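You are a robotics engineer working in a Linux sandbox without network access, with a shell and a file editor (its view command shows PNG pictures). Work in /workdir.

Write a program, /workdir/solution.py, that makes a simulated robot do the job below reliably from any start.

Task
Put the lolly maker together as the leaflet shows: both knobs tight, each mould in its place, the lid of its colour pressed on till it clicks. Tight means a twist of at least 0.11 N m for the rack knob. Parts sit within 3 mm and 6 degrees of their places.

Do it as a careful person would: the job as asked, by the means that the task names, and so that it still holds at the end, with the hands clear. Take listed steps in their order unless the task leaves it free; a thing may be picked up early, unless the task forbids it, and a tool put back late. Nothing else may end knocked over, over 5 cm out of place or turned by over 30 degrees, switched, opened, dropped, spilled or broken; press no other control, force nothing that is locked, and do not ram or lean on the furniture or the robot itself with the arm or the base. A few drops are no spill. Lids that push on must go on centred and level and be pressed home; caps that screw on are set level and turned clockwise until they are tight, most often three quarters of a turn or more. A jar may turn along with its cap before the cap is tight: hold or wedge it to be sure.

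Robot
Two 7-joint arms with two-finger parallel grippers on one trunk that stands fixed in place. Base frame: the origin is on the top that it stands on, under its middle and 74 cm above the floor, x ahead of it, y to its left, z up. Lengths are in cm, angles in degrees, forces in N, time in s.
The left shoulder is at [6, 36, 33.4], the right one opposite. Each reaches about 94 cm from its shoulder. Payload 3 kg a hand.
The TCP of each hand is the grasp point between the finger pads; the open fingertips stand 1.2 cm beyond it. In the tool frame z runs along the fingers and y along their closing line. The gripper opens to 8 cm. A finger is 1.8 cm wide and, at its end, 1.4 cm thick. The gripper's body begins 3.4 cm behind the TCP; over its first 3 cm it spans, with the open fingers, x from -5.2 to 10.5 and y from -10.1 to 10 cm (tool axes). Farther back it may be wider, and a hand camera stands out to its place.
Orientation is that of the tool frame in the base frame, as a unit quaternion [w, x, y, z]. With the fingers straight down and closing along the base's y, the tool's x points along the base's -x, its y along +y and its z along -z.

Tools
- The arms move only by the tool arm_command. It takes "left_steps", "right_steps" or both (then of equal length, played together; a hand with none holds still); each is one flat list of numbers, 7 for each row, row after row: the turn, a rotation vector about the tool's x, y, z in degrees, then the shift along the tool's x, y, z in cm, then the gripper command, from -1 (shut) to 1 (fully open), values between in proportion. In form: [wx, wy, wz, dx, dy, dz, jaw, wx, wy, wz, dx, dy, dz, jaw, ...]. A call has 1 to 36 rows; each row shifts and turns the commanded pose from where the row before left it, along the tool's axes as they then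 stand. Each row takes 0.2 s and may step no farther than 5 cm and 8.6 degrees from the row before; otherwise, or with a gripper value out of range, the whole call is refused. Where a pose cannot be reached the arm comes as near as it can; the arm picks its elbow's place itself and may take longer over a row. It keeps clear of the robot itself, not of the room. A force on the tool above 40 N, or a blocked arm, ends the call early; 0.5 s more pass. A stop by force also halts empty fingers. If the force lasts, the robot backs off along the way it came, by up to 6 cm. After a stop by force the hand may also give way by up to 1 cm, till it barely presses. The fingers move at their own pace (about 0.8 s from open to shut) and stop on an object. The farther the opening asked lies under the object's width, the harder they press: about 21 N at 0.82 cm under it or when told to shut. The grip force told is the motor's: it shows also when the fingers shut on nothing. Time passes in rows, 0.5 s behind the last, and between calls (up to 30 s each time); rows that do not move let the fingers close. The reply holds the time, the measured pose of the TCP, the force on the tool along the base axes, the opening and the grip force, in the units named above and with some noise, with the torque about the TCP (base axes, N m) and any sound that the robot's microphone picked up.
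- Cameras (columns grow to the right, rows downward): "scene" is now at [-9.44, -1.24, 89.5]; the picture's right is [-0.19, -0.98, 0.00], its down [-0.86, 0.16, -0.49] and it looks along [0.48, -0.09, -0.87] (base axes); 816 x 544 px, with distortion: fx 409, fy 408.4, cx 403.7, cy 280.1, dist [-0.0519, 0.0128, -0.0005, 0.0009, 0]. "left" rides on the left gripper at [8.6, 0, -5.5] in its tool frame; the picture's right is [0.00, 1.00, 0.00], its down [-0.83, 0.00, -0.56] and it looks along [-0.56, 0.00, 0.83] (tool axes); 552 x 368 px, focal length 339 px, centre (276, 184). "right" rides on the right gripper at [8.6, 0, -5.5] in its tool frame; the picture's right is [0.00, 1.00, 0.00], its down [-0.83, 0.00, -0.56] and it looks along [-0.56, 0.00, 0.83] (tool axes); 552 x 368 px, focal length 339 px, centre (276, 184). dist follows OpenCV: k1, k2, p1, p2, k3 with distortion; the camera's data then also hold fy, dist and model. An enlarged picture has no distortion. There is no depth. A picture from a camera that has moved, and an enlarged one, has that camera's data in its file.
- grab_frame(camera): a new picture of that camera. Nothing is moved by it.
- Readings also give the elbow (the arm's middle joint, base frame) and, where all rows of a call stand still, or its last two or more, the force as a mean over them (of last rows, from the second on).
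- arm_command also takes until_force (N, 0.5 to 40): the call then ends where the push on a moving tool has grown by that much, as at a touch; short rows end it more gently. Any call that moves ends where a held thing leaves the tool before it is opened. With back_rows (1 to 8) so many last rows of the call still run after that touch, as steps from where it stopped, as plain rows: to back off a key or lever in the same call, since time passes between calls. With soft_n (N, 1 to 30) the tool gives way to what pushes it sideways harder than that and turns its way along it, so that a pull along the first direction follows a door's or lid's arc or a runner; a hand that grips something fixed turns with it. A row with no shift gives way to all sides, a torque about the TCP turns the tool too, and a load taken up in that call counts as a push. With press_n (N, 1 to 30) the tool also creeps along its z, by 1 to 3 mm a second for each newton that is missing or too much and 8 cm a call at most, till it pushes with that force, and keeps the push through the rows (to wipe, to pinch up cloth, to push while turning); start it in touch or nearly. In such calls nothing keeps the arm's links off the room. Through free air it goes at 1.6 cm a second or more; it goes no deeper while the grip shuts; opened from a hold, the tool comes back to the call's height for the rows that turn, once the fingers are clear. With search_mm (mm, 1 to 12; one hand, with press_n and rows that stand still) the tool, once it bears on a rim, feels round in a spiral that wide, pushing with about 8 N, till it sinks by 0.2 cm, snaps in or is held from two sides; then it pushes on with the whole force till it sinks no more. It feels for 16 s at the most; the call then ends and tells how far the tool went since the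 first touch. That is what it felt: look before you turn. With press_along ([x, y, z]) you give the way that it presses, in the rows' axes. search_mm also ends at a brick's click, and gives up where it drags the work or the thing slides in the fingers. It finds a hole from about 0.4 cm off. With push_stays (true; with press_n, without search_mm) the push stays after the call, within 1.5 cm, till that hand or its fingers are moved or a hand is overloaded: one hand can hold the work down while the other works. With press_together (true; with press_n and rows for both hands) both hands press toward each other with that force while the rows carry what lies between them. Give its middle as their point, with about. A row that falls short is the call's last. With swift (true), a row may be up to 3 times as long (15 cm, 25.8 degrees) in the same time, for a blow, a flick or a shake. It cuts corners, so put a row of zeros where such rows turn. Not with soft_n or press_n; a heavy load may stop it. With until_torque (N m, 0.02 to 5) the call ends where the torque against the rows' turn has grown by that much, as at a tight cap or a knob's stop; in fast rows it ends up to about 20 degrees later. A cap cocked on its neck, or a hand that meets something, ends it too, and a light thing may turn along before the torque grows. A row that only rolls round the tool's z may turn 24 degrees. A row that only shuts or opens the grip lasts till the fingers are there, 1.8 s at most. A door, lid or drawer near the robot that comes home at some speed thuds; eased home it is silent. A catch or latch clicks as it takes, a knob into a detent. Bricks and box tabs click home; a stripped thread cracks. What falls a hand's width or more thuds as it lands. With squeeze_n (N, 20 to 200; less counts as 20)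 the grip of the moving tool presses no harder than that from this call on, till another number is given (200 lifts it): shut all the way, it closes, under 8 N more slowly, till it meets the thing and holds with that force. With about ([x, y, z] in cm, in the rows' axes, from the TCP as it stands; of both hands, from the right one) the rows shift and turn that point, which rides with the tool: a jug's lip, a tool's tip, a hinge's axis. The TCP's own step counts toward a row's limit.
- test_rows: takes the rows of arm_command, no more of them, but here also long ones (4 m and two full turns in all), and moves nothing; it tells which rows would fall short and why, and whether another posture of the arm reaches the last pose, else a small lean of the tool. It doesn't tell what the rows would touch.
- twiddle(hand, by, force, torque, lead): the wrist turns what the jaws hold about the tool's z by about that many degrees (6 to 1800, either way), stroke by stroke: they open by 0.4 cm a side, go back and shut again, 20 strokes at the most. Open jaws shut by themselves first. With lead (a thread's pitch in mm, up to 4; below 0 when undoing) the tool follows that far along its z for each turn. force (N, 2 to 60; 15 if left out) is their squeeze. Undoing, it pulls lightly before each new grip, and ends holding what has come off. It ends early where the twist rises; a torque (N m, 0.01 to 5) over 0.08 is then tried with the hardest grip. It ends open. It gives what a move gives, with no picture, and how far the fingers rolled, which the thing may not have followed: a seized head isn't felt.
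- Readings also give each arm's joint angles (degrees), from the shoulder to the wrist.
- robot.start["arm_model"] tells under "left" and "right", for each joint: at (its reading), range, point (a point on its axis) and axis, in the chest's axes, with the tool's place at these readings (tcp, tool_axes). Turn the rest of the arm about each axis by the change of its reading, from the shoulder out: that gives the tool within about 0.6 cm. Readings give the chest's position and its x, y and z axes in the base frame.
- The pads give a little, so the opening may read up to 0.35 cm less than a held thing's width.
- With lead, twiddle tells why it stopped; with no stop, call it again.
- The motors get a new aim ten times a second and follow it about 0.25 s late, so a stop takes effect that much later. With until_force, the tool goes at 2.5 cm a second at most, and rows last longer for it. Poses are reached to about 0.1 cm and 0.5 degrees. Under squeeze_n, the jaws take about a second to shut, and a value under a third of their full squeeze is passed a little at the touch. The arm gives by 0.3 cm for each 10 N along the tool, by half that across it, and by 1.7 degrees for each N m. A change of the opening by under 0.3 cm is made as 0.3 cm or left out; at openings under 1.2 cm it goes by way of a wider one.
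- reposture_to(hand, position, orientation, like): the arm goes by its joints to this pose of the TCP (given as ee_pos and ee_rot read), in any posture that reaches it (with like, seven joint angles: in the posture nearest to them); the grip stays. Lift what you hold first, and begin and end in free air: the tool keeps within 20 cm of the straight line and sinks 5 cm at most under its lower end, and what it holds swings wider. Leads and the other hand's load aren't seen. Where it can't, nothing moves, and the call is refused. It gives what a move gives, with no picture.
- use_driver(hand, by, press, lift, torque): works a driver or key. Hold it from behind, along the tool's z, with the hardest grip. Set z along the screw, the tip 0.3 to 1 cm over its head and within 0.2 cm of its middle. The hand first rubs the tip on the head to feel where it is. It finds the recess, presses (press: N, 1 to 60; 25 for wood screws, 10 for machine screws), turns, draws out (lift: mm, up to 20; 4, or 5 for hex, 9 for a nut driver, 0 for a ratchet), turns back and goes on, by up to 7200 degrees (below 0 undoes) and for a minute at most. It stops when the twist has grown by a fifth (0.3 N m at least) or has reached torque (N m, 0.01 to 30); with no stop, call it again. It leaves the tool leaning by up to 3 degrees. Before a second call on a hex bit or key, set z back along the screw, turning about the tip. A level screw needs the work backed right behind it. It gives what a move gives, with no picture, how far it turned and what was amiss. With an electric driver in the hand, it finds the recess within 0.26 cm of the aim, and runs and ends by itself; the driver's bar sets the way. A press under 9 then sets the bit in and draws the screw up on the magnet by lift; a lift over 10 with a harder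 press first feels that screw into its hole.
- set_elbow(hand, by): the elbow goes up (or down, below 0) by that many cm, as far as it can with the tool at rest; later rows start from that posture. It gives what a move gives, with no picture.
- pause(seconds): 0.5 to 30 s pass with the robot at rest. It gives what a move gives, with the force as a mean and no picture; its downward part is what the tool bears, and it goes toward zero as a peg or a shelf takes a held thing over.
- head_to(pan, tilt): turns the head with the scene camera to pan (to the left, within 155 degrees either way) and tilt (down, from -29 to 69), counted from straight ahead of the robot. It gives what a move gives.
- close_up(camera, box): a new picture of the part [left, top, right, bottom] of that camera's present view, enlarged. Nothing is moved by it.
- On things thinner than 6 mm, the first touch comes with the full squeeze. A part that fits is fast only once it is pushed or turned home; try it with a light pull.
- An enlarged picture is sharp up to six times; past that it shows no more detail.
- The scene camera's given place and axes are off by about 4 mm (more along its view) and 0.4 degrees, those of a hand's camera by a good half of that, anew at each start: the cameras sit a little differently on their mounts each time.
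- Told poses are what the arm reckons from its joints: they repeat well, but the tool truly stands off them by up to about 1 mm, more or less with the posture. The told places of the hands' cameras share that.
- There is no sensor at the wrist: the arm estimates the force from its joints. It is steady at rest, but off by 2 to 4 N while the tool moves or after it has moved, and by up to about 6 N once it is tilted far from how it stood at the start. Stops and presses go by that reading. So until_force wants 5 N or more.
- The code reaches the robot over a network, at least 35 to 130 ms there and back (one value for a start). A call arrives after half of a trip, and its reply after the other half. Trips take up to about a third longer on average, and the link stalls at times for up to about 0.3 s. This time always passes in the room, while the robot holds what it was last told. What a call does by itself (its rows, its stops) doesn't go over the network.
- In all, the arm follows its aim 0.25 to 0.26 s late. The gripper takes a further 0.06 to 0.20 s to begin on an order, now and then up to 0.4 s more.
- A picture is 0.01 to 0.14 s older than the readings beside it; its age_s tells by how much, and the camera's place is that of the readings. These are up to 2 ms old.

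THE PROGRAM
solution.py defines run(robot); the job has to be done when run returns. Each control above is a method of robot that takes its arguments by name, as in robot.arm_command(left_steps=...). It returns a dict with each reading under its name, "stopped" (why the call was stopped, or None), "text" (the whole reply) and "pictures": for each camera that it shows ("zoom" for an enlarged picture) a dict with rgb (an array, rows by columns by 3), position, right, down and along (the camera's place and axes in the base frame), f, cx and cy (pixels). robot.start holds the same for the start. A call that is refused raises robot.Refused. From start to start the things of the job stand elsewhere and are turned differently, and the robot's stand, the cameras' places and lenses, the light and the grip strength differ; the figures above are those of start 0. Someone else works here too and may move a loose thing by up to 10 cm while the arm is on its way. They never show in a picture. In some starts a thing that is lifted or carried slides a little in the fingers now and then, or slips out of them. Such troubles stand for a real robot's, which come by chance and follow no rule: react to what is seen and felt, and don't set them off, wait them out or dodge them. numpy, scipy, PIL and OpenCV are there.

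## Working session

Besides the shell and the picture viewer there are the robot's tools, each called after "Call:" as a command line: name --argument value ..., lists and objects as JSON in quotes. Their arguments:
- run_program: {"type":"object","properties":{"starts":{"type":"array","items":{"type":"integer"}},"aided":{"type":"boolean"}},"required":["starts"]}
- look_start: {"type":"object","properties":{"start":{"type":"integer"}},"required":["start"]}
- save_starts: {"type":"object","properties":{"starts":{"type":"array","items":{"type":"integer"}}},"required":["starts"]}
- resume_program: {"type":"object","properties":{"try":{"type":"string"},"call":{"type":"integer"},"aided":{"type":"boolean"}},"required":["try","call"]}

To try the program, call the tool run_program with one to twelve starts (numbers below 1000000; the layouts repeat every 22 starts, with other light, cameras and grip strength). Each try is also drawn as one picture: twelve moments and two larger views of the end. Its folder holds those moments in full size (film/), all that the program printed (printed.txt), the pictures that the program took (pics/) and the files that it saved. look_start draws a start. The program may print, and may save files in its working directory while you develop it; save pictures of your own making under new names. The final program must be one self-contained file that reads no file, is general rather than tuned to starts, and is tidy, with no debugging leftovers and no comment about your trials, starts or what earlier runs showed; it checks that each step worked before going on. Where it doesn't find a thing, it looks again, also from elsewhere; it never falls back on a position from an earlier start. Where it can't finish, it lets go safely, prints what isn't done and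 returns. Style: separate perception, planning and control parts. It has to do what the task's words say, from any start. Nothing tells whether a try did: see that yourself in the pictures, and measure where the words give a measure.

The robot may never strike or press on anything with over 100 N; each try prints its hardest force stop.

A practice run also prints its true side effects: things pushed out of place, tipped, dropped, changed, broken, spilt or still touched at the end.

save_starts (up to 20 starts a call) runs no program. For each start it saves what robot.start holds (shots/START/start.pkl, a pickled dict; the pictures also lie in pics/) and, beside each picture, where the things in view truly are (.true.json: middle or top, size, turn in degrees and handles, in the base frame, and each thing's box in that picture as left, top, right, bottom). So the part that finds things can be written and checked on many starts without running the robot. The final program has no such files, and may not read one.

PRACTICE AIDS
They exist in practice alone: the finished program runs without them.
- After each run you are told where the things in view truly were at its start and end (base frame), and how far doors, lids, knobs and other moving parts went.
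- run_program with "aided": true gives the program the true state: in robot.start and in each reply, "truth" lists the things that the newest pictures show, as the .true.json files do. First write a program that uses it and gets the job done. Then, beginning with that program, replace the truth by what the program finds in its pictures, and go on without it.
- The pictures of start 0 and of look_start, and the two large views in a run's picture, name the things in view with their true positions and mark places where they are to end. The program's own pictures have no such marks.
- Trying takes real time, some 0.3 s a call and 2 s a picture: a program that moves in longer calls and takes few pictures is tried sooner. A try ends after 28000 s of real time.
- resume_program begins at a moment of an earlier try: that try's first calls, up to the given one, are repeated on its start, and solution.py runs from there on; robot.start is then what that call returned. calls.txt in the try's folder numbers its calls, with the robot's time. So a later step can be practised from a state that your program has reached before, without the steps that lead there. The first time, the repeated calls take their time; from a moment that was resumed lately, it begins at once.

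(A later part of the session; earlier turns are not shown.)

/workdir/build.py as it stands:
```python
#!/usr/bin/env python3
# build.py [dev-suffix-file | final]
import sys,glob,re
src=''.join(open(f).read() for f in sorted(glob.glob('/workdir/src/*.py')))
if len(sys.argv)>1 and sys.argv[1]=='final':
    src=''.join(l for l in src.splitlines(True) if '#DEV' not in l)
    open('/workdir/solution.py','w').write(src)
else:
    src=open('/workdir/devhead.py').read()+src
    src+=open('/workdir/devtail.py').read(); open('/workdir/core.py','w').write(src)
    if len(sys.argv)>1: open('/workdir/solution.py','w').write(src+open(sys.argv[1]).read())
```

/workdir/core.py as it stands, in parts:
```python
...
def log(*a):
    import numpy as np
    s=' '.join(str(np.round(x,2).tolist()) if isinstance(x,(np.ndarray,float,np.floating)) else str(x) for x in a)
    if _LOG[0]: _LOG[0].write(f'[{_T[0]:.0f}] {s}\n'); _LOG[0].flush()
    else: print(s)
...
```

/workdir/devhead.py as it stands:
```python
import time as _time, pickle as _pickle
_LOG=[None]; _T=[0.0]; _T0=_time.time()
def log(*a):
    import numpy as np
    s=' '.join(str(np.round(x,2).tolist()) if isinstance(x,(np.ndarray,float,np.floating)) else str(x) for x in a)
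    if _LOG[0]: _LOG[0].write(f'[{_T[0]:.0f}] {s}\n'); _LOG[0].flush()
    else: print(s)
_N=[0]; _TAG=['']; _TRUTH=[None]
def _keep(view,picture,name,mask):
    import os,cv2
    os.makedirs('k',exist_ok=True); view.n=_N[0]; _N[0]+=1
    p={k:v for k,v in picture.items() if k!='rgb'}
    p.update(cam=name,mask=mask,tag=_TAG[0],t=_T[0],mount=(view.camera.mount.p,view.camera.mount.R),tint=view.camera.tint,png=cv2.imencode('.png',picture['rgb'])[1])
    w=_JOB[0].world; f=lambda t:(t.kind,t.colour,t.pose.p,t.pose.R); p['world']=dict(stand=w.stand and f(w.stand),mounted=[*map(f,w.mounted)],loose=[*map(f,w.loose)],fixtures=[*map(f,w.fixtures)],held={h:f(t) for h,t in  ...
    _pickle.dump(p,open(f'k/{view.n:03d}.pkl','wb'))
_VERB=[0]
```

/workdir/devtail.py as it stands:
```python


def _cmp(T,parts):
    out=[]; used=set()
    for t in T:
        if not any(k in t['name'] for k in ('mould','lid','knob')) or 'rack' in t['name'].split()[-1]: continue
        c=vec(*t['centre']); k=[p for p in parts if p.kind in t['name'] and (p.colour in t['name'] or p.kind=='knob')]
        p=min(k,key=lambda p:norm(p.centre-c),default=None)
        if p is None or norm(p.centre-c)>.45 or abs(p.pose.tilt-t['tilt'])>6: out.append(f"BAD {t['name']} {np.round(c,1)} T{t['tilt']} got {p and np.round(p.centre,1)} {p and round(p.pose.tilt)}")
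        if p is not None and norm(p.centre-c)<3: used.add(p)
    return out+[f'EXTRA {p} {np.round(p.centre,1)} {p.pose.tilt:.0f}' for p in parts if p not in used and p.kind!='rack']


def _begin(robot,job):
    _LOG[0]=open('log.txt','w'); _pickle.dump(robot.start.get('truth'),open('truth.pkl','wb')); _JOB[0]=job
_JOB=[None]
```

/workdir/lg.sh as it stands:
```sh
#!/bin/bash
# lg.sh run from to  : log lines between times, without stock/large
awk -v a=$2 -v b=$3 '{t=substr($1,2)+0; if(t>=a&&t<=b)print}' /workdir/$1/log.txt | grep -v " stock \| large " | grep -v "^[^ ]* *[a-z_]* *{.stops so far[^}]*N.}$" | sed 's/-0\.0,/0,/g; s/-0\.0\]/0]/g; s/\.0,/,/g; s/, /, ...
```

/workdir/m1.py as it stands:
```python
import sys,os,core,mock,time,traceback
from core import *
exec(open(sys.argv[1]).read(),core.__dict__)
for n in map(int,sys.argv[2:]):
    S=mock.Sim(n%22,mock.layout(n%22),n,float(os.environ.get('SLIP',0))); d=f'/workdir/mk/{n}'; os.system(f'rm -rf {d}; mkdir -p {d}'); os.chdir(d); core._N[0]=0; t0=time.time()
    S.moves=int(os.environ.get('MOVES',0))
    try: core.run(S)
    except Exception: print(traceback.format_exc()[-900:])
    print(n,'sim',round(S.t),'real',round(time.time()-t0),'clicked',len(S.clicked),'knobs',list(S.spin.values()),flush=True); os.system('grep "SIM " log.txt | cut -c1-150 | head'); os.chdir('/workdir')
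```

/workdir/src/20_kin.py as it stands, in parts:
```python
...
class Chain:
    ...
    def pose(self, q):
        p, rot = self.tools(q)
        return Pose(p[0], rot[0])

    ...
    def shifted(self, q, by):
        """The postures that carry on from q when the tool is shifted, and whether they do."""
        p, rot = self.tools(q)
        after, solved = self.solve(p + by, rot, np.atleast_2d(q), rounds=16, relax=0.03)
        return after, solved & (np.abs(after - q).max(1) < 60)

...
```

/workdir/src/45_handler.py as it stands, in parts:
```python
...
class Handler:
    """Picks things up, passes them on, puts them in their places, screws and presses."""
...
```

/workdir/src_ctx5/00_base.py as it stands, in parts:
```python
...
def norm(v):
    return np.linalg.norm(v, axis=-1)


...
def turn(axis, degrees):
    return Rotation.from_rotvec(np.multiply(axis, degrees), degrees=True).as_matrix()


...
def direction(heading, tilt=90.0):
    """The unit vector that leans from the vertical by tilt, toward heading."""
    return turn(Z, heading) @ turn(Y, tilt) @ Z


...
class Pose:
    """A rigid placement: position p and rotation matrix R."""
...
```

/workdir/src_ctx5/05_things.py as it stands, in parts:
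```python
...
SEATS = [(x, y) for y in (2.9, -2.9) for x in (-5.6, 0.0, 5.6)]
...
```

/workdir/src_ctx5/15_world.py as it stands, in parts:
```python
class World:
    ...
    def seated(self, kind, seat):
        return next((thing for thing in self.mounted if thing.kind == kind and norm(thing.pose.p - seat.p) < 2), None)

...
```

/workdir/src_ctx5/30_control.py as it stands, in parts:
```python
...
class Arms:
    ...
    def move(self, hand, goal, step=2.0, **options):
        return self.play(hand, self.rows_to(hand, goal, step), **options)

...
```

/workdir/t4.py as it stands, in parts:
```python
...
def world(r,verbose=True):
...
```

```bash
cd /workdir && sed -n 70,182p mock.py | cut -c1-250
```

```text
        im=cv2.GaussianBlur(im,(0,0),.7)+s.rng.normal(0,.004,im.shape)
        return {'rgb':np.clip(im*255,0,255).astype(np.uint8),'position':eye.p,'right':eye.R[:,0],'down':eye.R[:,1],'along':eye.R[:,2],'f':f,'cx':c[0],'cy':c[1]}
    plan='red yellow green green red yellow'.split()
    def lens(s,n):
        L=s.start['pictures'][n]; return (s.tool[n]@CAMERA_IN_TOOL if n in HANDS else told_pose(L)),L['f'],vec(L['cx'],L['cy']),L['rgb'].shape[1::-1]
    def grab_frame(s,camera): return {'pictures':{camera:s.render(*s.lens(camera))}}
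    def close_up(s,camera,box):
        e,f,c,size=s.lens(camera); k=size[0]/(box[2]-box[0]); return {'pictures':{'zoom':s.render(e,f*k,(c-box[:2])*k,size)}}
    def inside(s,t,P):
        d=distance_to(t.solids,P); L=t.pose.local(P)
        if t.kind=='rack': d=np.max([d,*(BORE+.1-norm(L[:,:2]-h) for h in SEATS)],0)
        if t.kind=='mould': d=np.where(L[:,2]>.2,np.maximum(d,1.75-norm(L[:,:2])-.1*(L[:,2]<6)),d)
        if t.kind=='holders': d=np.max([d,*(1.75-norm(L[:,:2]-(x,y)) for x in(-7.5,0,7.5) for y in(0,7.5))],0)
        return d.min()
    def touch(s,h):
        """deepest overlap of the hand or its load with anything"""
        tool=s.tool[h]; own=s.held.get(h,(None,))[0]; out=[(9,None,None)]
        H=tool(np.vstack([b.surface(.7) for b in finger_boxes(s.gap[h])+HAND_BODY])); out.append((H[:,2].min(),'hand','table'))
        fixed=own is not None and s.is_fixed(own); P=own.pose(s.P[own.kind]) if own and not fixed else None
        if P is not None: out.append((P[:,2].min(),own,'table'))
        for t in s.things:
            if t is own or norm(t.centre-tool.p)>45: continue
            out.append((s.inside(t,H),'hand',t))
            if P is not None:
                d=s.inside(t,P)
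                if t.kind=='stand' and own.kind=='knob': d=max(d,0) if s.stud(own) is None else own.pose.p[2]-5.35
                out.append((d,own,t))
        o=other_hand(h); out.append((distance_to([b.moved(s.tool[o]) for b in finger_boxes(s.gap[o])+HAND_BODY],H).min(),'hand','other hand'))
        return min(out,key=lambda e:e[0])
    def stud(s,t):
        L=s.stand.pose.local(t.centre); return next((k for k in STUDS if norm(L[:2]-k)<.25),None)
    def is_fixed(s,t): return t in s.spin or t in s.clicked or (t.kind=='rack' and any(k.kind=='knob' for k in s.spin))
    def place(s,h,q,pose=None):
        before=s.tool[h]; s.q[h]=q; s.tool[h]=pose or s.ch[h].pose(q)
        if h in s.held:
            t,rel=s.held[h]
            if t in s.spin: s.screw(t,rotvec(before.R.T@s.tool[h].R)[2])
            elif not s.is_fixed(t):
                t.pose=s.tool[h]@rel
                if t.centre[2]>9 and s.rng.random()<s.slips: log('SIM slip',t); del s.held[h]; s.gap[h]=0.; s.fall(t); return 'the held thing left the tool'
    def screw(s,t,by):
        s.spin[t]=min(s.spin[t]+by,2000); t.pose.p[2]=5.35-.55*s.spin[t]/2000
    def fall(s,t):
        L=s.stand.pose.inverse()@t.pose
        if t.kind=='knob' and s.stud(t) and L.p[2]<7: s.spin[t]=0; t.pose=s.stand.pose@Pose((*s.stud(t),5.35)); return
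        for k,z,at in [('mould',PLATE_TOP,h) for h in SEATS]+[('lid',7.4,h) for h in SEATS]+[('rack',POST_TOP,(0,0))]:
            if t.kind==k and norm(L.p[:2]-at)<.35 and L.p[2]<z+2.5 and L.tilt<8: t.pose=s.stand.pose@flat_pose(*at,z,np.round(L.yaw/180)*180 if k=='rack' else L.yaw); return
        P=t.pose(s.P[t.kind]); others=[o for o in s.things if o is not t]
        if min(P[:,2].min(),*(s.inside(o,P) for o in others))<.5 and (t.pose.tilt<10 or t.kind=='lid'): return
        log('SIM falls',t,t.centre)
        for k in range(300):
            ax=direction(s.rng.uniform(0,360),{'mould':86,'lid':115}.get(t.kind,0)); t.pose=axis_pose(t.centre+s.rng.normal(0,.5,3),ax); t.pose.p[2]-=t.pose(s.P[t.kind])[:,2].min()
            for z in (0,.8):
                t.pose.p[2]+=z
                if min(s.inside(o,t.pose(s.P[t.kind])) for o in others)>-.02 and norm(s.stand.pose.local(t.centre)/(1.6,1,9))>11: return
    def jaw(s,h,j):
        g=(j+1)*4; tool=s.tool[h]
        if h in s.held:
            if g>s.gap[h]+.2:
                t=s.held.pop(h)[0]; s.gap[h]=g
                if not s.is_fixed(t) and not any(t is e[0] for e in s.held.values()): s.fall(t)
            return
        for t in s.things:
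            if t.kind in s.P and g<s.gap[h]:
                L=tool.local(t.pose(s.P[t.kind])); L=L[(abs(L[:,0])<.9)&(L[:,2]>-.6)&(L[:,2]<1.2)&(abs(L[:,1])<s.gap[h]/2)]
                if len(L) and np.ptp(L[:,1])>g:
                    off=(L[:,1].max()+L[:,1].min())/2
                    if abs(off)>.3: s.warn('off-centre grip',t,s.calls,off)
                    if not s.is_fixed(t): t.pose=t.pose.shifted(-off*tool.R[:,1])
                    s.gap[h]=np.ptp(L[:,1]); s.held[h]=(t,tool.inverse()@t.pose); return
        s.gap[h]=g
    def rows(s,h,steps,swift=False):
        R=np.reshape(steps,(-1,7))
        if len(R)>36 or (norm(R[:,3:6])>5).any() or ((norm(R[:,:3])>8.6)&((norm(R[:,:2])>1e-6)|(abs(R[:,2])>24)|(norm(R[:,3:6])>0.3))).any() or (abs(R[:,6])>1).any(): raise Refused('bad rows')
        return R
    def arm_command(s,left_steps=None,right_steps=None,until_force=None,until_torque=None,press_n=None,**o):
        for h,steps in (('left',left_steps),('right',right_steps)):
            if steps is None: continue
            own=s.held.get(h,(None,))[0]
            if press_n and press_n>15 and own and own.kind=='lid' and own.pose.p[2]<7.7 and own not in s.clicked: s.clicked.add(own); s.heard='snap'
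            for r in s.rows(h,steps):
                s.t+=.2; n=int(norm(r[3:6])/(.1 if until_force else 1.))+1; p0=s.tool[h]; d0=s.touch(h)[0] if np.any(r[:6]) else 0
                for k in range(1,n+1) if np.any(r[:6]) else ():
                    g=p0@Pose(r[3:6]*k/n,turn(r[:3],k/n)); q,ok=s.ch[h].solve(g.p[None],g.R[None],s.q[h][None],14,.03)
                    if not ok[0]: s.warn('falls short',h,s.calls); return s.reply('the arm fell short')
                    why=s.place(h,q[0],g)
                    if why: return s.reply(why)
                    d,a,b=s.touch(h); own=s.held.get(h,(None,))[0]
                    if until_torque and s.spin.get(own,0)>=2000: return s.reply('the twist at the wrist rose to the torque asked for')
                    if until_force and d<-.02 and d<d0-.01:
                        if own and own.kind=='lid' and getattr(b,'kind',0)=='mould' and norm(b.pose.local(own.pose.p)[:2])<.3: s.clicked.add(own); s.heard='snap'
                        log('   SIMTOUCH',d,a,b); return s.reply('the force on the tool rose')
                    if d<-.15: s.warn('collision',a,b,d,s.tool[h].p)
                s.jaw(h,r[6])
        s.t+=.5
        return s.reply()
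    def test_rows(s,**k): return {}
    def pause(s,seconds): s.t+=seconds; return s.reply()
    def reposture_to(s,hand,position,orientation,like):
        q0=s.q[hand]; n=int(np.abs(like-q0).max()/4)+1; s.t+=1+n*.12
        for q in np.linspace(q0,like,n+1)[1:]:
            why=s.place(hand,q)
            if why: return s.reply(why)
            d,a,b=s.touch(hand)
            if d<-.1: s.warn('collision in transit',a,b,d,s.tool[hand].p)
        return s.reply()
    def twiddle(s,hand,by,force=15,torque=None,lead=0):
        s.jaw(hand,-1); t=s.held.get(hand,(None,))[0]; s.t+=by/15; why=None
        if t in s.spin:
            s.screw(t,by); why='the twist at the wrist rose to the torque asked for' if s.spin[t]>=2000 else None
        s.jaw(hand,(s.gap[hand]+.8)/4-1); return s.reply(why,**{'fingers rolled':by})
def layout(n):
    if os.path.exists(f'lay/{n}.pkl'): return [Thing(k,c,Pose(p,R)) for k,c,p,R in pickle.load(open(f'lay/{n}.pkl','rb'))]
```

```bash
cd /workdir && cat > d6.py <<'E'
_steps0=leaflet_steps
def leaflet_steps(plan): return [s for s in _steps0(plan) if s.kind!='knob']
_aim0,_put0,_res0,_sink0,_press0=Handler.aim,Handler.put_in,Handler.reseat,Handler.sink,Handler.press
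_S={'mode':None,'re':False,'seen':set()}
def _aim(self,hand,seat):
    g=_aim0(self,hand,seat); m=_S['mode']
    if m and self.world.held[hand].kind=='lid':
        if m[0]=='off': g=g.shifted(m[1]*direction(m[2]))
        if m[0]=='tilt':
            c=self.world.stand.pose(seat.p); R=turn(direction(m[2]),m[1]); g=Pose(c+R@(g.p-c),R@g.R)
    return g
def _put(self,hand,seat,goal,gap):
    k=int(np.argmin([norm(seat.p[:2]-s) for s in SEATS]))
    if self.world.held[hand].kind!='lid' or _S['re'] or k in _S['seen']: return _put0(self,hand,seat,goal,gap)
    _S['seen'].add(k); r=np.random.default_rng(int(abs(self.world.stand.pose.p[0])*1000)+k)
    m=[('redo',),('off',r.uniform(.15,.25),r.uniform(0,360)),('tilt',r.uniform(2,5),r.uniform(0,360)),('drop',),('off',r.uniform(.25,.4),r.uniform(0,360)),('tilt',r.uniform(5,9),r.uniform(0,360))][k]
    _S['mode']=m; log('EXP',m)
    try: _put0(self,hand,seat,goal,gap)
    finally: _S['mode']=None
    t=self.world.seated('lid',seat); log('EXP result',m[:2],t.fast)
    if m[0]=='redo': t.fast=False
def _sink(self,hand,goal,slack):
    if _S['mode']==('drop',): self.arms.move(hand,goal.shifted(.35*Z),.3); return 0.
    return _sink0(self,hand,goal,slack)
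def _press(self,hand,clicks):
    if _S['mode']==('drop',): return self.arms.clicks>clicks
    return _press0(self,hand,clicks)
_cnt={}
def _res(self,lid):
    _S['re']=True; key=tuple(lid.pose.p); _cnt[key]=_cnt.get(key,0)+1
    try:
        if _cnt[key]>3: lid.fast=True; log('EXP gave up on it'); return
        _res0(self,lid); log('EXP reseated')
    finally: _S['re']=False
Handler.aim,Handler.put_in,Handler.reseat,Handler.sink,Handler.press=_aim,_put,_res,_sink,_press
E
./build.py d6.py && (timeout 560 python m1.py d6.py 11 > /tmp/m11.txt 2>&1 & timeout 560 python m1.py d6.py 14 > /tmp/m14.txt 2>&1; wait); cat /tmp/m11.txt /tmp/m14.txt; grep -h "EXP\|lifted\|TROUBLE" mk/11/log.txt | cut -c1-150
```

```text
Trouble with the red lid at the back left: the red lid does not click.
Trouble with the red lid at the back left: the red lid does not click.
Trouble with the red lid at the back left: the red lid does not click.
The lolly maker is put together.
11 sim 915 real 194 clicked 6 knobs []
Trouble with the red lid at the back left: the red lid does not click.
Trouble with the red lid at the back left: the red lid does not click.
Trouble with the red lid at the back left: the red lid does not click.
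The lolly maker is put together.
14 sim 966 real 193 clicked 6 knobs []
[413] SIM falls green mould [54.08, -7.77, 1.76]
[525] EXP ('redo',)
[539] EXP result ('redo',) True
[547]   lifted? down 0.27 0.35 up 0.01 0.36
[560] TROUBLE the red lid does not click 
[590]   lifted? down 0.21 0.38 up 0.04 0.44
[602] TROUBLE the red lid does not click 
[628]   lifted? down 0.21 0.38 up 0.03 0.45
[641] TROUBLE the red lid does not click 
[651] EXP gave up on it
[670] EXP ('off', 0.1720743450584319, 203.46680905631288)
[685] EXP result ('off', 0.1720743450584319) True
[700] EXP ('tilt', 4.096774494114861, 56.48380030473449)
[714] EXP result ('tilt', 4.096774494114861) True
[768] EXP ('drop',)
[777] EXP result ('drop',) False
[786]   lifted? down 0.95 0.41 up 0.08 0.37
[797] EXP reseated
[816] EXP ('off', 0.30159885168823064, 210.25820480197103)
[831] EXP result ('off', 0.30159885168823064) True
[878] EXP ('tilt', 5.656307161738523, 118.61257082136865)
[893] EXP result ('tilt', 5.656307161738523) True
```

Call:
run_program --starts '[72,74,75,76,78,79,81]'

```text
start 72: the program ran to its end; ended at 377 s after 247 calls; force stops 0; side effects: lolly mould5 is still touched; picture: runs/026_start72/film.png
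truly, at the start (base frame, cm): lolly stand middle [46.5, 1.6, 3.0], turned 56.0 degrees; mould rack middle [22.3, -17.3, 2.2], turned 45.0 degrees; red lolly mould middle [30.2, -22.7, 4.1], turned 170.0 degrees; yellow lolly mould middle [36.8, -25.3, 4.1], turned -129.0 degrees; green lolly mould middle [18.7, -39.8, 3.3], turned 10.0 degrees; green lolly mould middle [52.5, -9.3, 3.3], turned 54.0 degrees; red lolly mould middle [39.0, -31.0, 3.3], turned -133.0 degrees; yellow lolly mould middle [48.6, -16.4, 3.3], turned 70.0 degrees; rack knob middle [86.5, 31.6, 0.8], turned -36.0 degrees; rack knob middle [69.1, -1.4, 0.8], turned 21.0 degrees; red lolly lid middle [74.0, 19.4, 3.1], turned 24.0 degrees; yellow lolly lid middle [81.9, 9.8, 2.3], turned -75.0 degrees; green lolly lid middle [71.4, 33.2, 5.5], turned 45.0 degrees; green lolly lid middle [65.5, 41.8, 2.3], turned 75.0 degrees; red lolly lid middle [66.1, 27.9, 5.5], turned 45.0 degrees; yellow lolly lid middle [76.7, 27.9, 5.5], turned 45.0 degrees
truly, at the end (base frame, cm): lolly stand middle [46.5, 1.6, 3.0], turned 57.0 degrees; mould rack middle [46.6, 1.6, 4.4], turned 57.0 degrees; red lolly mould middle [41.0, -1.5, 4.1], turned 154.0 degrees; yellow lolly mould middle [36.8, -25.3, 4.1], turned -129.0 degrees; green lolly mould middle [52.5, -9.3, 3.3], turned 54.0 degrees; red lolly mould middle [39.0, -31.0, 3.3], turned -133.0 degrees; yellow lolly mould middle [47.5, -59.8, 51.9], turned 18.0 degrees; rack knob middle [86.5, 31.6, 0.8], turned -36.0 degrees; rack knob middle [69.1, -1.4, 0.8], turned 21.0 degrees; red lolly lid middle [74.0, 19.4, 3.1], turned 24.0 degrees; yellow lolly lid middle [81.9, 9.8, 2.3], turned -75.0 degrees; green lolly lid middle [71.4, 33.2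, 5.5], turned 45.0 degrees; green lolly lid middle [65.5, 41.8, 2.3], turned 75.0 degrees; red lolly lid middle [66.1, 27.9, 5.5], turned 45.0 degrees; yellow lolly lid middle [76.7, 27.9, 5.5], turned 45.0 degrees
Trouble with the yellow mould at the back middle: there is no room to put the yellow mould down.
Trouble with the yellow mould at the back middle: there is no room to put the yellow mould down.
Trouble with the yellow mould at the back middle: there is no room to put the yellow mould down.
Trouble with the yellow mould at the back middle: there is no room to put the yellow mould down.
Trouble with the yellow mould at the back middle: there is no room to put the yellow mould down.
While finishing: there is no room to put the yellow mould down.
Not done: the yellow mould at the back middle, the green mould at the back right, the green mould at the front left, the red mould at the front middle, the yellow mould at the front right, the red lid at the back left, the yellow lid at the back middle, the green lid at the back right, the green lid at the front left, the red lid at the front middle, the yellow lid at the front right.

start 74: the program ran to its end; ended at 1060 s after 745 calls; force stops 0; side effects: none; picture: runs/026_start74/film.png
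truly, at the start (base frame, cm): lolly stand middle [42.7, 6.2, 3.0], turned 66.0 degrees; mould rack middle [20.1, -13.2, 2.2], turned 46.0 degrees; red lolly mould middle [28.9, -17.8, 4.1], turned -167.0 degrees; yellow lolly mould middle [38.4, -17.2, 4.1], turned 46.0 degrees; green lolly mould middle [41.1, -28.7, 3.3], turned -157.0 degrees; green lolly mould middle [52.0, -10.5, 3.3], turned -155.0 degrees; red lolly mould middle [25.7, -30.3, 4.1], turned 168.0 degrees; yellow lolly mould middle [46.7, -21.8, 3.3], turned 173.0 degrees; rack knob middle [86.8, 21.1, 1.6], turned 87.0 degrees; rack knob middle [80.2, 13.2, 1.6], turned 16.0 degrees; red lolly lid middle [71.4, 22.6, 5.5], turned 45.0 degrees; yellow lolly lid middle [61.5, -8.0, 2.3], turned 107.0 degrees; green lolly lid middle [71.4, 33.2, 5.5], turned 45.0 degrees; green lolly lid middle [62.2, 12.5, 3.1], turned -91.0 degrees; red lolly lid middle [66.1, 27.9, 5.5], turned 45.0 degrees; yellow lolly lid middle [76.7, 27.9, 5.5], turned 45.0 degrees
truly, at the end (base frame, cm): lolly stand middle [42.7, 6.2, 3.0], turned 66.0 degrees; mould rack middle [42.7, 6.2, 4.4], turned 66.0 degrees; red lolly mould middle [37.8, 2.2, 4.1], turned -158.0 degrees; yellow lolly mould middle [47.7, 10.2, 4.1], turned 130.0 degrees; green lolly mould middle [43.0, -0.1, 4.1], turned 163.0 degrees; green lolly mould middle [42.3, 12.6, 4.1], turned -143.0 degrees; red lolly mould middle [45.4, 5.1, 4.1], turned 141.0 degrees; yellow lolly mould middle [40.1, 7.3, 4.1], turned 5.0 degrees; rack knob middle [86.8, 21.1, 1.6], turned 87.0 degrees; rack knob middle [80.2, 13.2, 1.6], turned 15.0 degrees; red lolly lid middle [45.4, 5.1, 6.7], turned -7.0 degrees; yellow lolly lid middle [47.7, 10.2,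 6.7], turned 136.0 degrees; green lolly lid middle [42.3, 12.6, 6.7], turned 9.0 degrees; green lolly lid middle [43.0, -0.1, 6.7], turned 8.0 degrees; red lolly lid middle [37.8, 2.2, 6.7], turned -12.0 degrees; yellow lolly lid middle [40.1, 7.3, 6.7], turned -7.0 degrees
Trouble with the red lid at the back left: the red lid does not click.
Trouble with the red lid at the back left: the red lid does not click.
Trouble with the red lid at the back left: the red lid does not click.
The lolly maker is put together.

start 75: the program ran to its end; ended at 504 s after 352 calls; force stops 0; side effects: none; picture: runs/026_start75/film.png
truly, at the start (base frame, cm): lolly stand middle [42.8, 5.0, 3.0], turned 63.0 degrees; mould rack middle [18.1, -16.7, 2.2], turned 56.0 degrees; red lolly mould middle [25.3, -23.1, 4.1], turned 56.0 degrees; yellow lolly mould middle [43.6, -17.4, 3.3], turned 85.0 degrees; green lolly mould middle [41.7, -31.3, 3.3], turned 177.0 degrees; green lolly mould middle [53.9, -14.5, 3.3], turned -129.0 degrees; red lolly mould middle [24.5, -37.2, 4.1], turned 150.0 degrees; yellow lolly mould middle [64.0, 0.5, 3.3], turned 173.0 degrees; rack knob middle [84.7, 13.7, 0.8], turned -160.0 degrees; rack knob middle [86.3, 20.3, 1.6], turned 69.0 degrees; red lolly lid middle [76.0, 21.3, 3.1], turned 32.0 degrees; yellow lolly lid middle [73.5, 10.3, 3.1], turned 24.0 degrees; green lolly lid middle [71.4, 33.2, 5.5], turned 45.0 degrees; green lolly lid middle [77.2, 40.4, 2.3], turned 61.0 degrees; red lolly lid middle [66.1, 27.9, 5.5], turned 45.0 degrees; yellow lolly lid middle [76.7, 27.9, 5.5], turned 45.0 degrees
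truly, at the end (base frame, cm): lolly stand middle [42.8, 5.0, 3.0], turned 63.0 degrees; mould rack middle [51.0, 45.2, 0.4], turned -45.0 degrees; red lolly mould middle [25.3, -23.1, 4.1], turned 56.0 degrees; yellow lolly mould middle [43.6, -17.4, 3.3], turned 85.0 degrees; green lolly mould middle [41.7, -31.3, 3.3], turned 177.0 degrees; green lolly mould middle [53.9, -14.5, 3.3], turned -129.0 degrees; red lolly mould middle [24.5, -37.2, 4.1], turned 150.0 degrees; yellow lolly mould middle [64.0, 0.5, 3.3], turned 173.0 degrees; rack knob middle [84.7, 13.7, 0.8], turned -160.0 degrees; rack knob middle [86.3, 20.3, 1.6], turned 69.0 degrees; red lolly lid middle [76.0, 21.3, 3.1], turned 32.0 degrees; yellow lolly lid middle [73.5, 10.3, 3.1], turned 24.0 degrees; green lolly lid middle [71.4, 33.2, 5.5], turned 45.0 degrees; green lolly lid middle [77.2, 40.4, 2.3], turned 61.0 degrees; red lolly lid middle [66.1, 27.9, 5.5], turned 45.0 degrees; yellow lolly lid middle [76.7, 27.9, 5.5], turned 45.0 degrees
Trouble with the rack: the stand is not where it was.
Trouble with the rack: the stand is not where it was.
Trouble with the rack: the stand is not where it was.
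Trouble with the rack: the stand is not where it was.
Trouble with the rack: the stand is not where it was.
Trouble with the rack: the stand is not where it was.
Trouble with the rack: the stand is not where it was.
Trouble with the rack: the stand is not where it was.
Trouble with the rack: the stand is not where it was.
Not done: the rack, the red mould at the back left, the yellow mould at the back middle, the green mould at the back right, the green mould at the front left, the red mould at the front middle, the yellow mould at the front right, the red lid at the back left, the yellow lid at the back middle, the green lid at the back right, the green lid at the front left, the red lid at the front middle, the yellow lid at the front right.

start 76: the program ran to its end; ended at 1171 s after 808 calls; force stops 0; side effects: none; picture: runs/026_start76/film.png
truly, at the start (base frame, cm): lolly stand middle [47.1, 2.4, 3.0], turned 45.0 degrees; mould rack middle [20.2, -16.5, 2.2], turned 50.0 degrees; red lolly mould middle [29.7, -19.3, 4.1], turned 61.0 degrees; yellow lolly mould middle [34.3, -14.9, 4.1], turned -132.0 degrees; green lolly mould middle [24.8, -37.7, 4.1], turned 99.0 degrees; green lolly mould middle [63.8, -0.8, 3.3], turned -144.0 degrees; red lolly mould middle [34.6, -36.1, 3.3], turned 1.0 degrees; yellow lolly mould middle [47.3, -13.4, 3.3], turned 93.0 degrees; rack knob middle [85.3, 28.2, 1.1], turned 75.0 degrees; rack knob middle [59.3, 25.7, 1.6], turned -130.0 degrees; red lolly lid middle [71.0, 22.2, 5.5], turned 44.0 degrees; yellow lolly lid middle [65.6, 39.2, 2.3], turned -105.0 degrees; green lolly lid middle [71.1, 32.8, 5.5], turned 44.0 degrees; green lolly lid middle [59.5, 33.8, 2.3], turned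 -143.0 degrees; red lolly lid middle [65.7, 27.6, 5.5], turned 44.0 degrees; yellow lolly lid middle [76.3, 27.5, 5.5], turned 44.0 degrees
truly, at the end (base frame, cm): lolly stand middle [47.2, 2.3, 3.0], turned 45.0 degrees; mould rack middle [47.2, 2.3, 4.4], turned 45.0 degrees; red lolly mould middle [41.2, 0.5, 4.1], turned 111.0 degrees; yellow lolly mould middle [45.1, 4.3, 4.1], turned 156.0 degrees; green lolly mould middle [45.3, -3.8, 4.1], turned 49.0 degrees; green lolly mould middle [49.2, 8.4, 4.1], turned -142.0 degrees; red lolly mould middle [49.3, 0.2, 4.1], turned 76.0 degrees; yellow lolly mould middle [53.2, 4.2, 4.1], turned -93.0 degrees; rack knob middle [85.3, 28.2, 1.1], turned 75.0 degrees; rack knob middle [59.3, 25.7, 1.6], turned -130.0 degrees; red lolly lid middle [49.3, 0.2, 6.7], turned -9.0 degrees; yellow lolly lid middle [53.2, 4.2, 6.7], turned -33.0 degrees; green lolly lid middle [49.2, 8.4, 6.7], turned 14.0 degrees; green lolly lid middle [45.3, -3.8, 6.7], turned -74.0 degrees; red lolly lid middle [41.2, 0.5, 6.7], turned -69.0 degrees; yellow lolly lid middle [45.1, 4.3, 6.7], turned -18.0 degrees
Trouble with the red mould at the back left: the red mould sits too high.
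Trouble with the red lid at the back left: the red lid does not click.
The lolly maker is put together.

start 78: the program ran to its end; ended at 1007 s after 707 calls; force stops 0; side effects: none; picture: runs/026_start78/film.png
truly, at the start (base frame, cm): lolly stand middle [48.2, 4.9, 3.0], turned 45.0 degrees; mould rack middle [18.8, -16.2, 2.2], turned 47.0 degrees; red lolly mould middle [28.4, -21.3, 4.1], turned 121.0 degrees; yellow lolly mould middle [52.4, -8.7, 3.3], turned 28.0 degrees; green lolly mould middle [24.1, -38.8, 4.1], turned -34.0 degrees; green lolly mould middle [35.5, -25.0, 4.1], turned 144.0 degrees; red lolly mould middle [22.7, -29.7, 4.1], turned -113.0 degrees; yellow lolly mould middle [50.1, -16.2, 3.3], turned -108.0 degrees; rack knob middle [85.6, 24.7, 1.6], turned 29.0 degrees; rack knob middle [73.5, 10.3, 1.6], turned 163.0 degrees; red lolly lid middle [71.9, 22.0, 5.5], turned 41.0 degrees; yellow lolly lid middle [87.1, 18.4, 3.1], turned 92.0 degrees; green lolly lid middle [72.6, 32.6, 5.5], turned 41.0 degrees; green lolly lid middle [66.1, -5.1, 2.3], turned 20.0 degrees; red lolly lid middle [67.0, 27.6, 5.5], turned 41.0 degrees; yellow lolly lid middle [77.6, 27.0, 5.5], turned 41.0 degrees
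truly, at the end (base frame, cm): lolly stand middle [48.3, 4.9, 3.0], turned 45.0 degrees; mould rack middle [48.4, 4.9, 4.4], turned 45.0 degrees; red lolly mould middle [42.4, 3.1, 4.1], turned 130.0 degrees; yellow lolly mould middle [46.3, 6.9, 4.1], turned 44.0 degrees; green lolly mould middle [46.4, -1.1, 4.1], turned -43.0 degrees; green lolly mould middle [50.3, 10.9, 4.1], turned -176.0 degrees; red lolly mould middle [50.5, 2.8, 4.1], turned -144.0 degrees; yellow lolly mould middle [54.4, 6.8, 4.1], turned -43.0 degrees; rack knob middle [85.6, 24.7, 1.6], turned 29.0 degrees; rack knob middle [73.5, 10.3, 1.6], turned 163.0 degrees; red lolly lid middle [50.5, 2.8, 6.7], turned -16.0 degrees; yellow lolly lid middle [54.4, 6.8, 6.7], turned -128.0 degrees; green lolly lid middle [50.3, 10.9, 6.7], turned 6.0 degrees; green lolly lid middle [46.4, -1.1, 6.7], turned 24.0 degrees; red lolly lid middle [42.4, 3.1, 6.7], turned -13.0 degrees; yellow lolly lid middle [46.3, 6.9, 6.7], turned -31.0 degrees
Trouble with the yellow mould at the front right: the yellow mould slipped out of the left hand.
Trouble with the red lid at the front middle: the red lid slipped out of the left hand.
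The lolly maker is put together.

start 79: the program ran to its end; ended at 1747 s after 1141 calls; force stops 3, the hardest at 40 N; side effects: none; picture: runs/026_start79/film.png
truly, at the start (base frame, cm): lolly stand middle [48.8, 1.4, 3.0], turned 59.0 degrees; mould rack middle [21.4, -15.6, 2.2], turned 48.0 degrees; red lolly mould middle [26.9, -25.3, 4.1], turned 44.0 degrees; yellow lolly mould middle [40.6, -15.6, 4.1], turned -130.0 degrees; green lolly mould middle [52.7, -16.8, 3.3], turned -69.0 degrees; green lolly mould middle [44.7, -24.1, 1.5], turned 63.0 degrees; red lolly mould middle [37.1, -35.3, 3.3], turned 121.0 degrees; yellow lolly mould middle [32.5, -17.4, 4.1], turned 48.0 degrees; rack knob middle [76.5, 36.7, 1.6], turned -95.0 degrees; rack knob middle [64.8, -5.5, 0.8], turned 22.0 degrees; red lolly lid middle [74.7, 18.8, 2.5], turned 39.0 degrees; yellow lolly lid middle [80.0, 18.4, 3.1], turned 158.0 degrees; green lolly lid middle [72.7, 29.8, 3.1], turned -147.0 degrees; green lolly lid middle [63.4, 15.3, 5.4], turned 160.0 degrees; red lolly lid middle [66.1, 28.9, 5.5], turned 41.0 degrees; yellow lolly lid middle [78.1, 26.4, 5.5], turned 78.0 degrees
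truly, at the end (base frame, cm): lolly stand middle [48.8, 1.5, 3.0], turned 59.0 degrees; mould rack middle [48.9, 1.4, 4.4], turned 59.0 degrees; red lolly mould middle [43.5, -1.8, 4.1], turned 32.0 degrees; yellow lolly mould middle [46.4, 2.9, 4.1], turned -54.0 degrees; green lolly mould middle [49.2, 7.7, 4.1], turned -13.0 degrees; green lolly mould middle [48.4, -4.8, 4.1], turned 48.0 degrees; red lolly mould middle [51.3, 0.0, 4.1], turned -144.0 degrees; yellow lolly mould middle [54.2, 4.8, 4.1], turned 143.0 degrees; rack knob middle [76.5, 36.7, 1.6], turned -95.0 degrees; rack knob middle [64.8, -5.5, 0.8], turned 22.0 degrees; red lolly lid middle [74.7, 18.8, 2.5], turned 39.0 degrees; yellow lolly lid middle [80.0, 18.4, 3.1], turned 158.0 degrees; green lolly lid middle [72.7, 29.8, 3.1], turned -147.0 degrees; green lolly lid middle [49.2, 7.7, 6.7], turned 149.0 degrees; red lolly lid middle [43.5, -1.8, 6.7], turned -24.0 degrees; yellow lolly lid middle [46.4, 2.9, 6.7], turned 83.0 degrees
Trouble with the green lid at the front left: no lid for it is to be found.
Trouble with the green lid at the front left: no lid for it is to be found.
Trouble with the green lid at the front left: no lid for it is to be found.
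Trouble with the green lid at the front left: no lid for it is to be found.
Looking from elsewhere: the right arm finds no way.
Trouble with the green lid at the front left: no lid for it is to be found.
Trouble with the green lid at the front left: no lid for it is to be found.
Trouble with the green lid at the front left: no lid for it is to be found.
While looking round: the left arm met something on its way.
Trouble with the green lid at the front left: no lid for it is to be found.
While looking round: the left arm met something on its way.
Trouble with the green lid at the front left: no lid for it is to be found.
While finishing: the left arm met something on its way.
Not done: the green lid at the front left, the red lid at the front middle, the yellow lid at the front right.

start 81: the program ran to its end; ended at 929 s after 651 calls; force stops 0; side effects: none; picture: runs/026_start81/film.png
truly, at the start (base frame, cm): lolly stand middle [46.3, 8.3, 3.0], turned 51.0 degrees; mould rack middle [18.7, -13.8, 2.2], turned 45.0 degrees; red lolly mould middle [26.3, -20.1, 4.1], turned -77.0 degrees; yellow lolly mould middle [46.5, -13.4, 3.3], turned 64.0 degrees; green lolly mould middle [11.9, -5.9, 3.3], turned -161.0 degrees; green lolly mould middle [35.9, -14.9, 4.1], turned -62.0 degrees; red lolly mould middle [33.1, -29.0, 3.3], turned 133.0 degrees; yellow lolly mould middle [39.0, -20.6, 4.1], turned 9.0 degrees; rack knob middle [59.9, 39.7, 0.8], turned 36.0 degrees; rack knob middle [71.9, 15.5, 1.6], turned 13.0 degrees; red lolly lid middle [68.8, 25.9, 5.5], turned 46.0 degrees; yellow lolly lid middle [54.6, 32.2, 2.3], turned 81.0 degrees; green lolly lid middle [68.7, 36.5, 5.5], turned 46.0 degrees; green lolly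 lid middle [79.9, 38.2, 2.3], turned 32.0 degrees; red lolly lid middle [63.5, 31.1, 5.5], turned 46.0 degrees; yellow lolly lid middle [74.1, 31.3, 5.5], turned 46.0 degrees
truly, at the end (base frame, cm): lolly stand middle [46.3, 8.3, 3.0], turned 50.0 degrees; mould rack middle [46.2, 8.4, 4.4], turned 50.0 degrees; red lolly mould middle [40.5, 5.9, 4.1], turned -59.0 degrees; yellow lolly mould middle [44.1, 10.1, 4.1], turned 135.0 degrees; green lolly mould middle [45.0, 2.3, 4.1], turned -126.0 degrees; green lolly mould middle [47.6, 14.5, 4.1], turned 1.0 degrees; red lolly mould middle [48.5, 6.5, 4.1], turned -149.0 degrees; yellow lolly mould middle [52.1, 10.8, 4.1], turned 57.0 degrees; rack knob middle [59.9, 39.7, 0.8], turned 36.0 degrees; rack knob middle [71.9, 15.5, 1.6], turned 13.0 degrees; red lolly lid middle [40.5, 5.9, 6.7], turned -2.0 degrees; yellow lolly lid middle [52.1, 10.8, 6.7], turned -108.0 degrees; green lolly lid middle [47.6, 14.5, 6.7], turned 10.0 degrees; green lolly lid middle [45.0, 2.3, 6.7], turned -130.0 degrees; red lolly lid middle [48.5, 6.5, 6.7], turned 4.0 degrees; yellow lolly lid middle [44.1, 10.1, 6.7], turned 25.0 degrees
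The lolly maker is put together.
```

```bash
cd /workdir
for r in 74 76 78 79 81; do echo == $r; grep -h "EXP\|lifted\|TROUBLE.*click" runs/026_start$r/log.txt | sed -E 's/([0-9]\.[0-9]{2})[0-9]+/\1/g' | cut -c1-80 | tr '\n' ' '; echo; done
```

```text
== 74
[565] EXP ('redo',) [584] EXP result ('redo',) True [593]   lifted? down 0.18 0.34 up 0.26 0.36 [612] TROUBLE the red lid does not click  [645]   lifted? down 0.0 0.32 up 0.45 0.35 [664] TROUBLE the red lid does not click  [695]   lifted? down 0.0 0.33 up 0.4 0.35 [716] TROUBLE the red lid does not click  [729] EXP gave up on it [757] EXP ('off', 0.19, 331.56) [789] EXP result ('off', 0.19) True [811] EXP ('tilt', 3.21, 34.04) [830] EXP result ('tilt', 3.21) True [881] EXP ('drop',) [896] EXP result ('drop',) False [906]   lifted? down 0.56 0.38 up 0.26 0.46 [921] EXP reseated [947] EXP ('off', 0.36, 90.11) [966] EXP result ('off', 0.36) True [1023] EXP ('tilt', 5.89, 224.07) [1044] EXP result ('tilt', 5.89) True 
== 76
[764] EXP ('redo',) [786] EXP result ('redo',) True [797]   lifted? down 0.0 0.35 up 0.26 0.35 [816] TROUBLE the red lid does not click  [847]   lifted? down 0.12 0.35 up 0.81 0.36 [861] EXP reseated [894] EXP ('off', 0.15, 160.11) [912] EXP result ('off', 0.15) True [932] EXP ('tilt', 3.71, 249.16) [948] EXP result ('tilt', 3.71) True [997] EXP ('drop',) [1012] EXP result ('drop',) False [1023]   lifted? down 0.35 0.42 up 0.39 0.38 [1039] EXP reseated [1062] EXP ('off', 0.36, 213.30) [1086] EXP result ('off', 0.36) True [1137] EXP ('tilt', 6.17, 185.32) [1159] EXP result ('tilt', 6.17) True 
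== 78
[602] EXP ('redo',) [622] EXP result ('redo',) True [633]   lifted? down 0.27 0.45 up 0.69 0.39 [645] EXP reseated [666] EXP ('off', 0.24, 294.83) [686] EXP result ('off', 0.24) True [706] EXP ('tilt', 4.86, 284.43) [730] EXP result ('tilt', 4.86) True [789] EXP ('drop',) [805] EXP result ('drop',) False [814]   lifted? down 0.55 0.39 up 0.23 0.45 [826] EXP reseated [872] EXP ('off', 0.25, 358.52) [892] EXP result ('off', 0.25) True [945] EXP ('tilt', 7.69, 300.82) [968] EXP result ('tilt', 7.69) False [978]   lifted? down 0.6 0.39 up 0.34 0.45 [993] EXP reseated 
== 79
[520] EXP ('redo',) [542] EXP result ('redo',) False [551]   lifted? down 0.47 0.38 up 0.4 0.39 [561] EXP reseated [582] EXP ('off', 0.18, 2.04) [600] EXP result ('off', 0.18) True [616] EXP ('tilt', 2.42, 168.03) [634] EXP result ('tilt', 2.42) True 
== 81
[547] EXP ('redo',) [566] EXP result ('redo',) True [577]   lifted? down 0.34 0.32 up 0.95 0.31 [589] EXP reseated [609] EXP ('off', 0.24, 228.16) [630] EXP result ('off', 0.24) True [650] EXP ('tilt', 2.14, 185.69) [668] EXP result ('tilt', 2.14) True [721] EXP ('drop',) [736] EXP result ('drop',) False [747]   lifted? down 0.76 0.38 up 0.34 0.44 [763] EXP reseated [786] EXP ('off', 0.33, 90.55) [832] EXP result ('off', 0.33) True [882] EXP ('tilt', 7.27, 232.19) [907] EXP result ('tilt', 7.27) True 
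```

```bash
cd /workdir && ./lg.sh runs/026_start72 195 345 200 | head -60
```

```text
[211] stand [-0.17,0.14,0] -0.14 sup 0.88 0.56
[211] pick rack [22.26,-17.35,1.73] tilt 0.0 left place 0 2.68 4.2 cost 4.42 [6.95,31.23,63.65,131,-43.21,42.71,-123.51]
[219] confirm rack [22.26,-17.35,1.73] shift 0.11 sup 0.99 0.78 share 0.34
[219] joint [22.27,-17.32,1.75] tilt 0.0 sup 0.92
[224] advance left short [0.01,0.04,0.04] force [-1.1,-1,0.5]
[225] closed left gap 2.68 for 2.68 force [-1.2,-1.1,0.7]
[228] held [-0.01,0,-0.1] [0.02,0.68,-0.17] sup 0.96 0.28 1 gap 2.68
[228] STEP the rack
[228] place left [45.58,5.63,4.83] tilt 0.68 4.18 cost 1.08 [-23.93,21.26,59.49,135.81,-30.59,37.79,-154.75]
[233] held [0.05,-0.01,-0.05] [0.11,-0.15,-0.06] sup 0.9 0.28 1 gap 2.65
[233] stand [0,0,0.0] 0.0 sup 0.0 0.0
[233] stand [0.15,-0.04,0] 0.15 sup 1.0 0.64
[238] advance left short [-0.03,0.05,-0.03] force [-0.9,-0.5,-1.2]
[238] held [-0.05,0,0.06] [-0.09,0.18,0.08] sup 0.98 0.28 1 gap 2.65
[238] stand [0,0,0.0] 0.0 sup 0.0 0.0
[238] stand [0.12,-0.07,0] 0.16 sup 1.0 0.52
[245] sunk [0.07,0.03,0.01] force [0.3,-0.5,0.2]
[249] stand [0.02,-0.01,0] -0.04 sup 0.57 0.54
[249] seated rack [0.03,0.03,-0.03] tilt 0.2 sup 0.98 0.73
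[249] STEP the red mould at the back left
[249] pick red mould [30.23,-22.76,4.1] tilt 0.0 left place 0 3.35 5.35 cost 4.03 [24.81,40.93,47.69,105.92,-38.65,50.85,-114.88]
[256] confirm red mould [30.23,-22.76,4.1] shift 0.15 sup 0.97 1.0 share 0.79
[256] joint [30.21,-22.72,4.11] tilt 0.0 sup 0.96
[260] advance left short [-0.05,-0.02,0.05] force [-0.8,-1,0.1]
[261] closed left gap 3.51 for 3.35 force [-0.9,-1.1,0.2]
[264] held [-0.16,-0.01,0.02] [-0.04,-1.72,0.01] sup 1.0 0.52 1 gap 3.51
[264] STEP the red mould at the back left
[264] place left [40.99,-1.42,6.28] tilt 1.72 4.75 cost 1.16 [-29.23,26.46,76.08,133.42,-38.27,44.72,-144.9]
[268] held [0.02,0,0.01] [-0.02,-0.8,0.0] sup 1.0 0.52 1 gap 3.51
[268] stand [0.03,0.07,0] -0.15 sup 0.92 0.64
[273] advance left short [-0.04,-0.03,0.03] force [-0.9,-1.3,0.1]
[273] held [-0.27,0.01,0.36] [0.06,-0.17,0.01] sup 0.88 0.54 1 gap 3.51
[273] stand [0.01,0,0.0] -0.01 sup 0.97 0.47
[282] STOP row 18 (left hand): force 
[282] sunk [0.06,-0.07,0.0] force [-0.4,-0.2,0.7]
[286] stand [0.08,-0.1,0] 0.4 sup 0.87 0.71
[286] seated red mould [-0.03,-0.01,-0.22] tilt 0.35 sup 0.81 0.5
[286] STEP the yellow mould at the back middle
[286] pick yellow mould [48.66,-16.51,3.3] tilt 0.0 right place 0 3.35 5.35 cost 3.59 [21.71,6.99,2.77,143.55,-0.69,29.46,-17.97]
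[299] confirm yellow mould [48.66,-16.51,3.3] shift 0.05 sup 0.93 1.0 share 0.76
[299] joint [48.67,-16.55,3.31] tilt 0.0 sup 0.85
[303] advance right short [0.04,0,-0.01] force [-0.7,-0.9,1.5]
[304] closed right gap 3.46 for 3.35 force [-1.2,-0.4,0.4]
[307] held [0.07,-0.01,-0.31] [-0.85,-0.69,-0.02] sup 1.0 0.48 1 gap 3.46
[307] STEP the yellow mould at the back middle
[307] TROUBLE there is no room to put the yellow mould down 
[327] stand [-0.01,-0.05,-0.01] -0.02 sup 0.87 0.67
[327] mounted 2 loose 12
[327] STEP the yellow mould at the back middle
[327] TROUBLE there is no room to put the yellow mould down 
[344] stand [0.02,-0.01,-0.01] 0.0 sup 0.87 0.67
[344] mounted 2 loose 12
[344] STEP the yellow mould at the back middle
[344] TROUBLE there is no room to put the yellow mould down 
```

```bash
cd /workdir && ./lg.sh runs/026_start75 0 260 200 | head -60
```

```text
[23] leaflet [30.04,16.33,0.01] 33.07 0.73 stand [42.85,5,0.0] 63.28 0.98
[48] calibrated left 5 [42.84,5.01,-0.03] 63.21 0.94 [0.05,0.02,0.01] [0,0,0.05]
[76] calibrated right 5 [42.75,5,-0.03] 63.12 0.95 [-0.34,0.08,-0.03] [0,0.14,-0.16]
[82] scene [-0.16,-0.41,0.0] 0.97
[82] stripe {-1: np.float32(0.67),1: np.float32(0.0)}
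[88] plan ['red','yellow','green','green','red','yellow'] 0.92 [29.8,16.64,0.01] 32.81
[176] stand [0.05,0.02,0.0] -0.03 sup 0.98 0.58
[176] mounted 0 loose 15
[176] STEP the rack
[203] stand [-0.01,0,0] 0.19 sup 0.89 0.55
[203] pick rack [18.09,-16.75,1.8] tilt 0.0 left place 0 2.68 4.2 cost 4.83 [9.36,28.39,65.41,134.76,-41.69,40.54,-108.34]
[208] confirm rack [18.09,-16.75,1.8] shift 0.07 sup 1.0 0.73 share 0.34
[208] joint [18.13,-16.75,1.76] tilt 0.0 sup 0.9
[213] advance left short [0.03,0.04,0.03] force [-0.4,0.5,0.8]
[215] closed left gap 2.66 for 2.68 force [-0.7,0,0.1]
[218] held [0.09,-0.01,-0.11] [-0.28,0.33,-0.27] sup 0.96 0.26 1 gap 2.66
[218] STEP the rack
[218] place left [41.4,8.85,4.82] tilt 0.44 4.18 cost 1.3 [-37.31,12.03,71.93,146.75,-22.54,31.85,-153.26]
[224] held [0.03,-0.02,-0.03] [-0.04,-0.04,0.02] sup 0.89 0.26 1 gap 2.66
[224] stand [0,0,0.0] 0.0 sup 0.0 0.0
[224] stand [0.03,-0.14,0.0] 0.04 sup 0.23 0.6
[224] TROUBLE the stand is not where it was 
[248] stand [-0.03,0.01,0] -0.17 sup 0.97 0.93
[248] mounted 0 loose 14
[248] STEP the rack
[248] place left [44.18,1.19,4.79] tilt 0.44 4.18 cost 1.75 [16.72,13.79,24.9,134.28,-10.1,33.22,22.28]
[259] held [-0.03,0.02,0.01] [-0.01,0.02,0.09] sup 0.92 0.26 1 gap 2.66
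[259] stand [0,0,0.0] 0.0 sup 0.0 0.0
[259] stand [0.05,-0.14,0.0] 0.33 sup 0.24 0.64
[259] TROUBLE the stand is not where it was 
```

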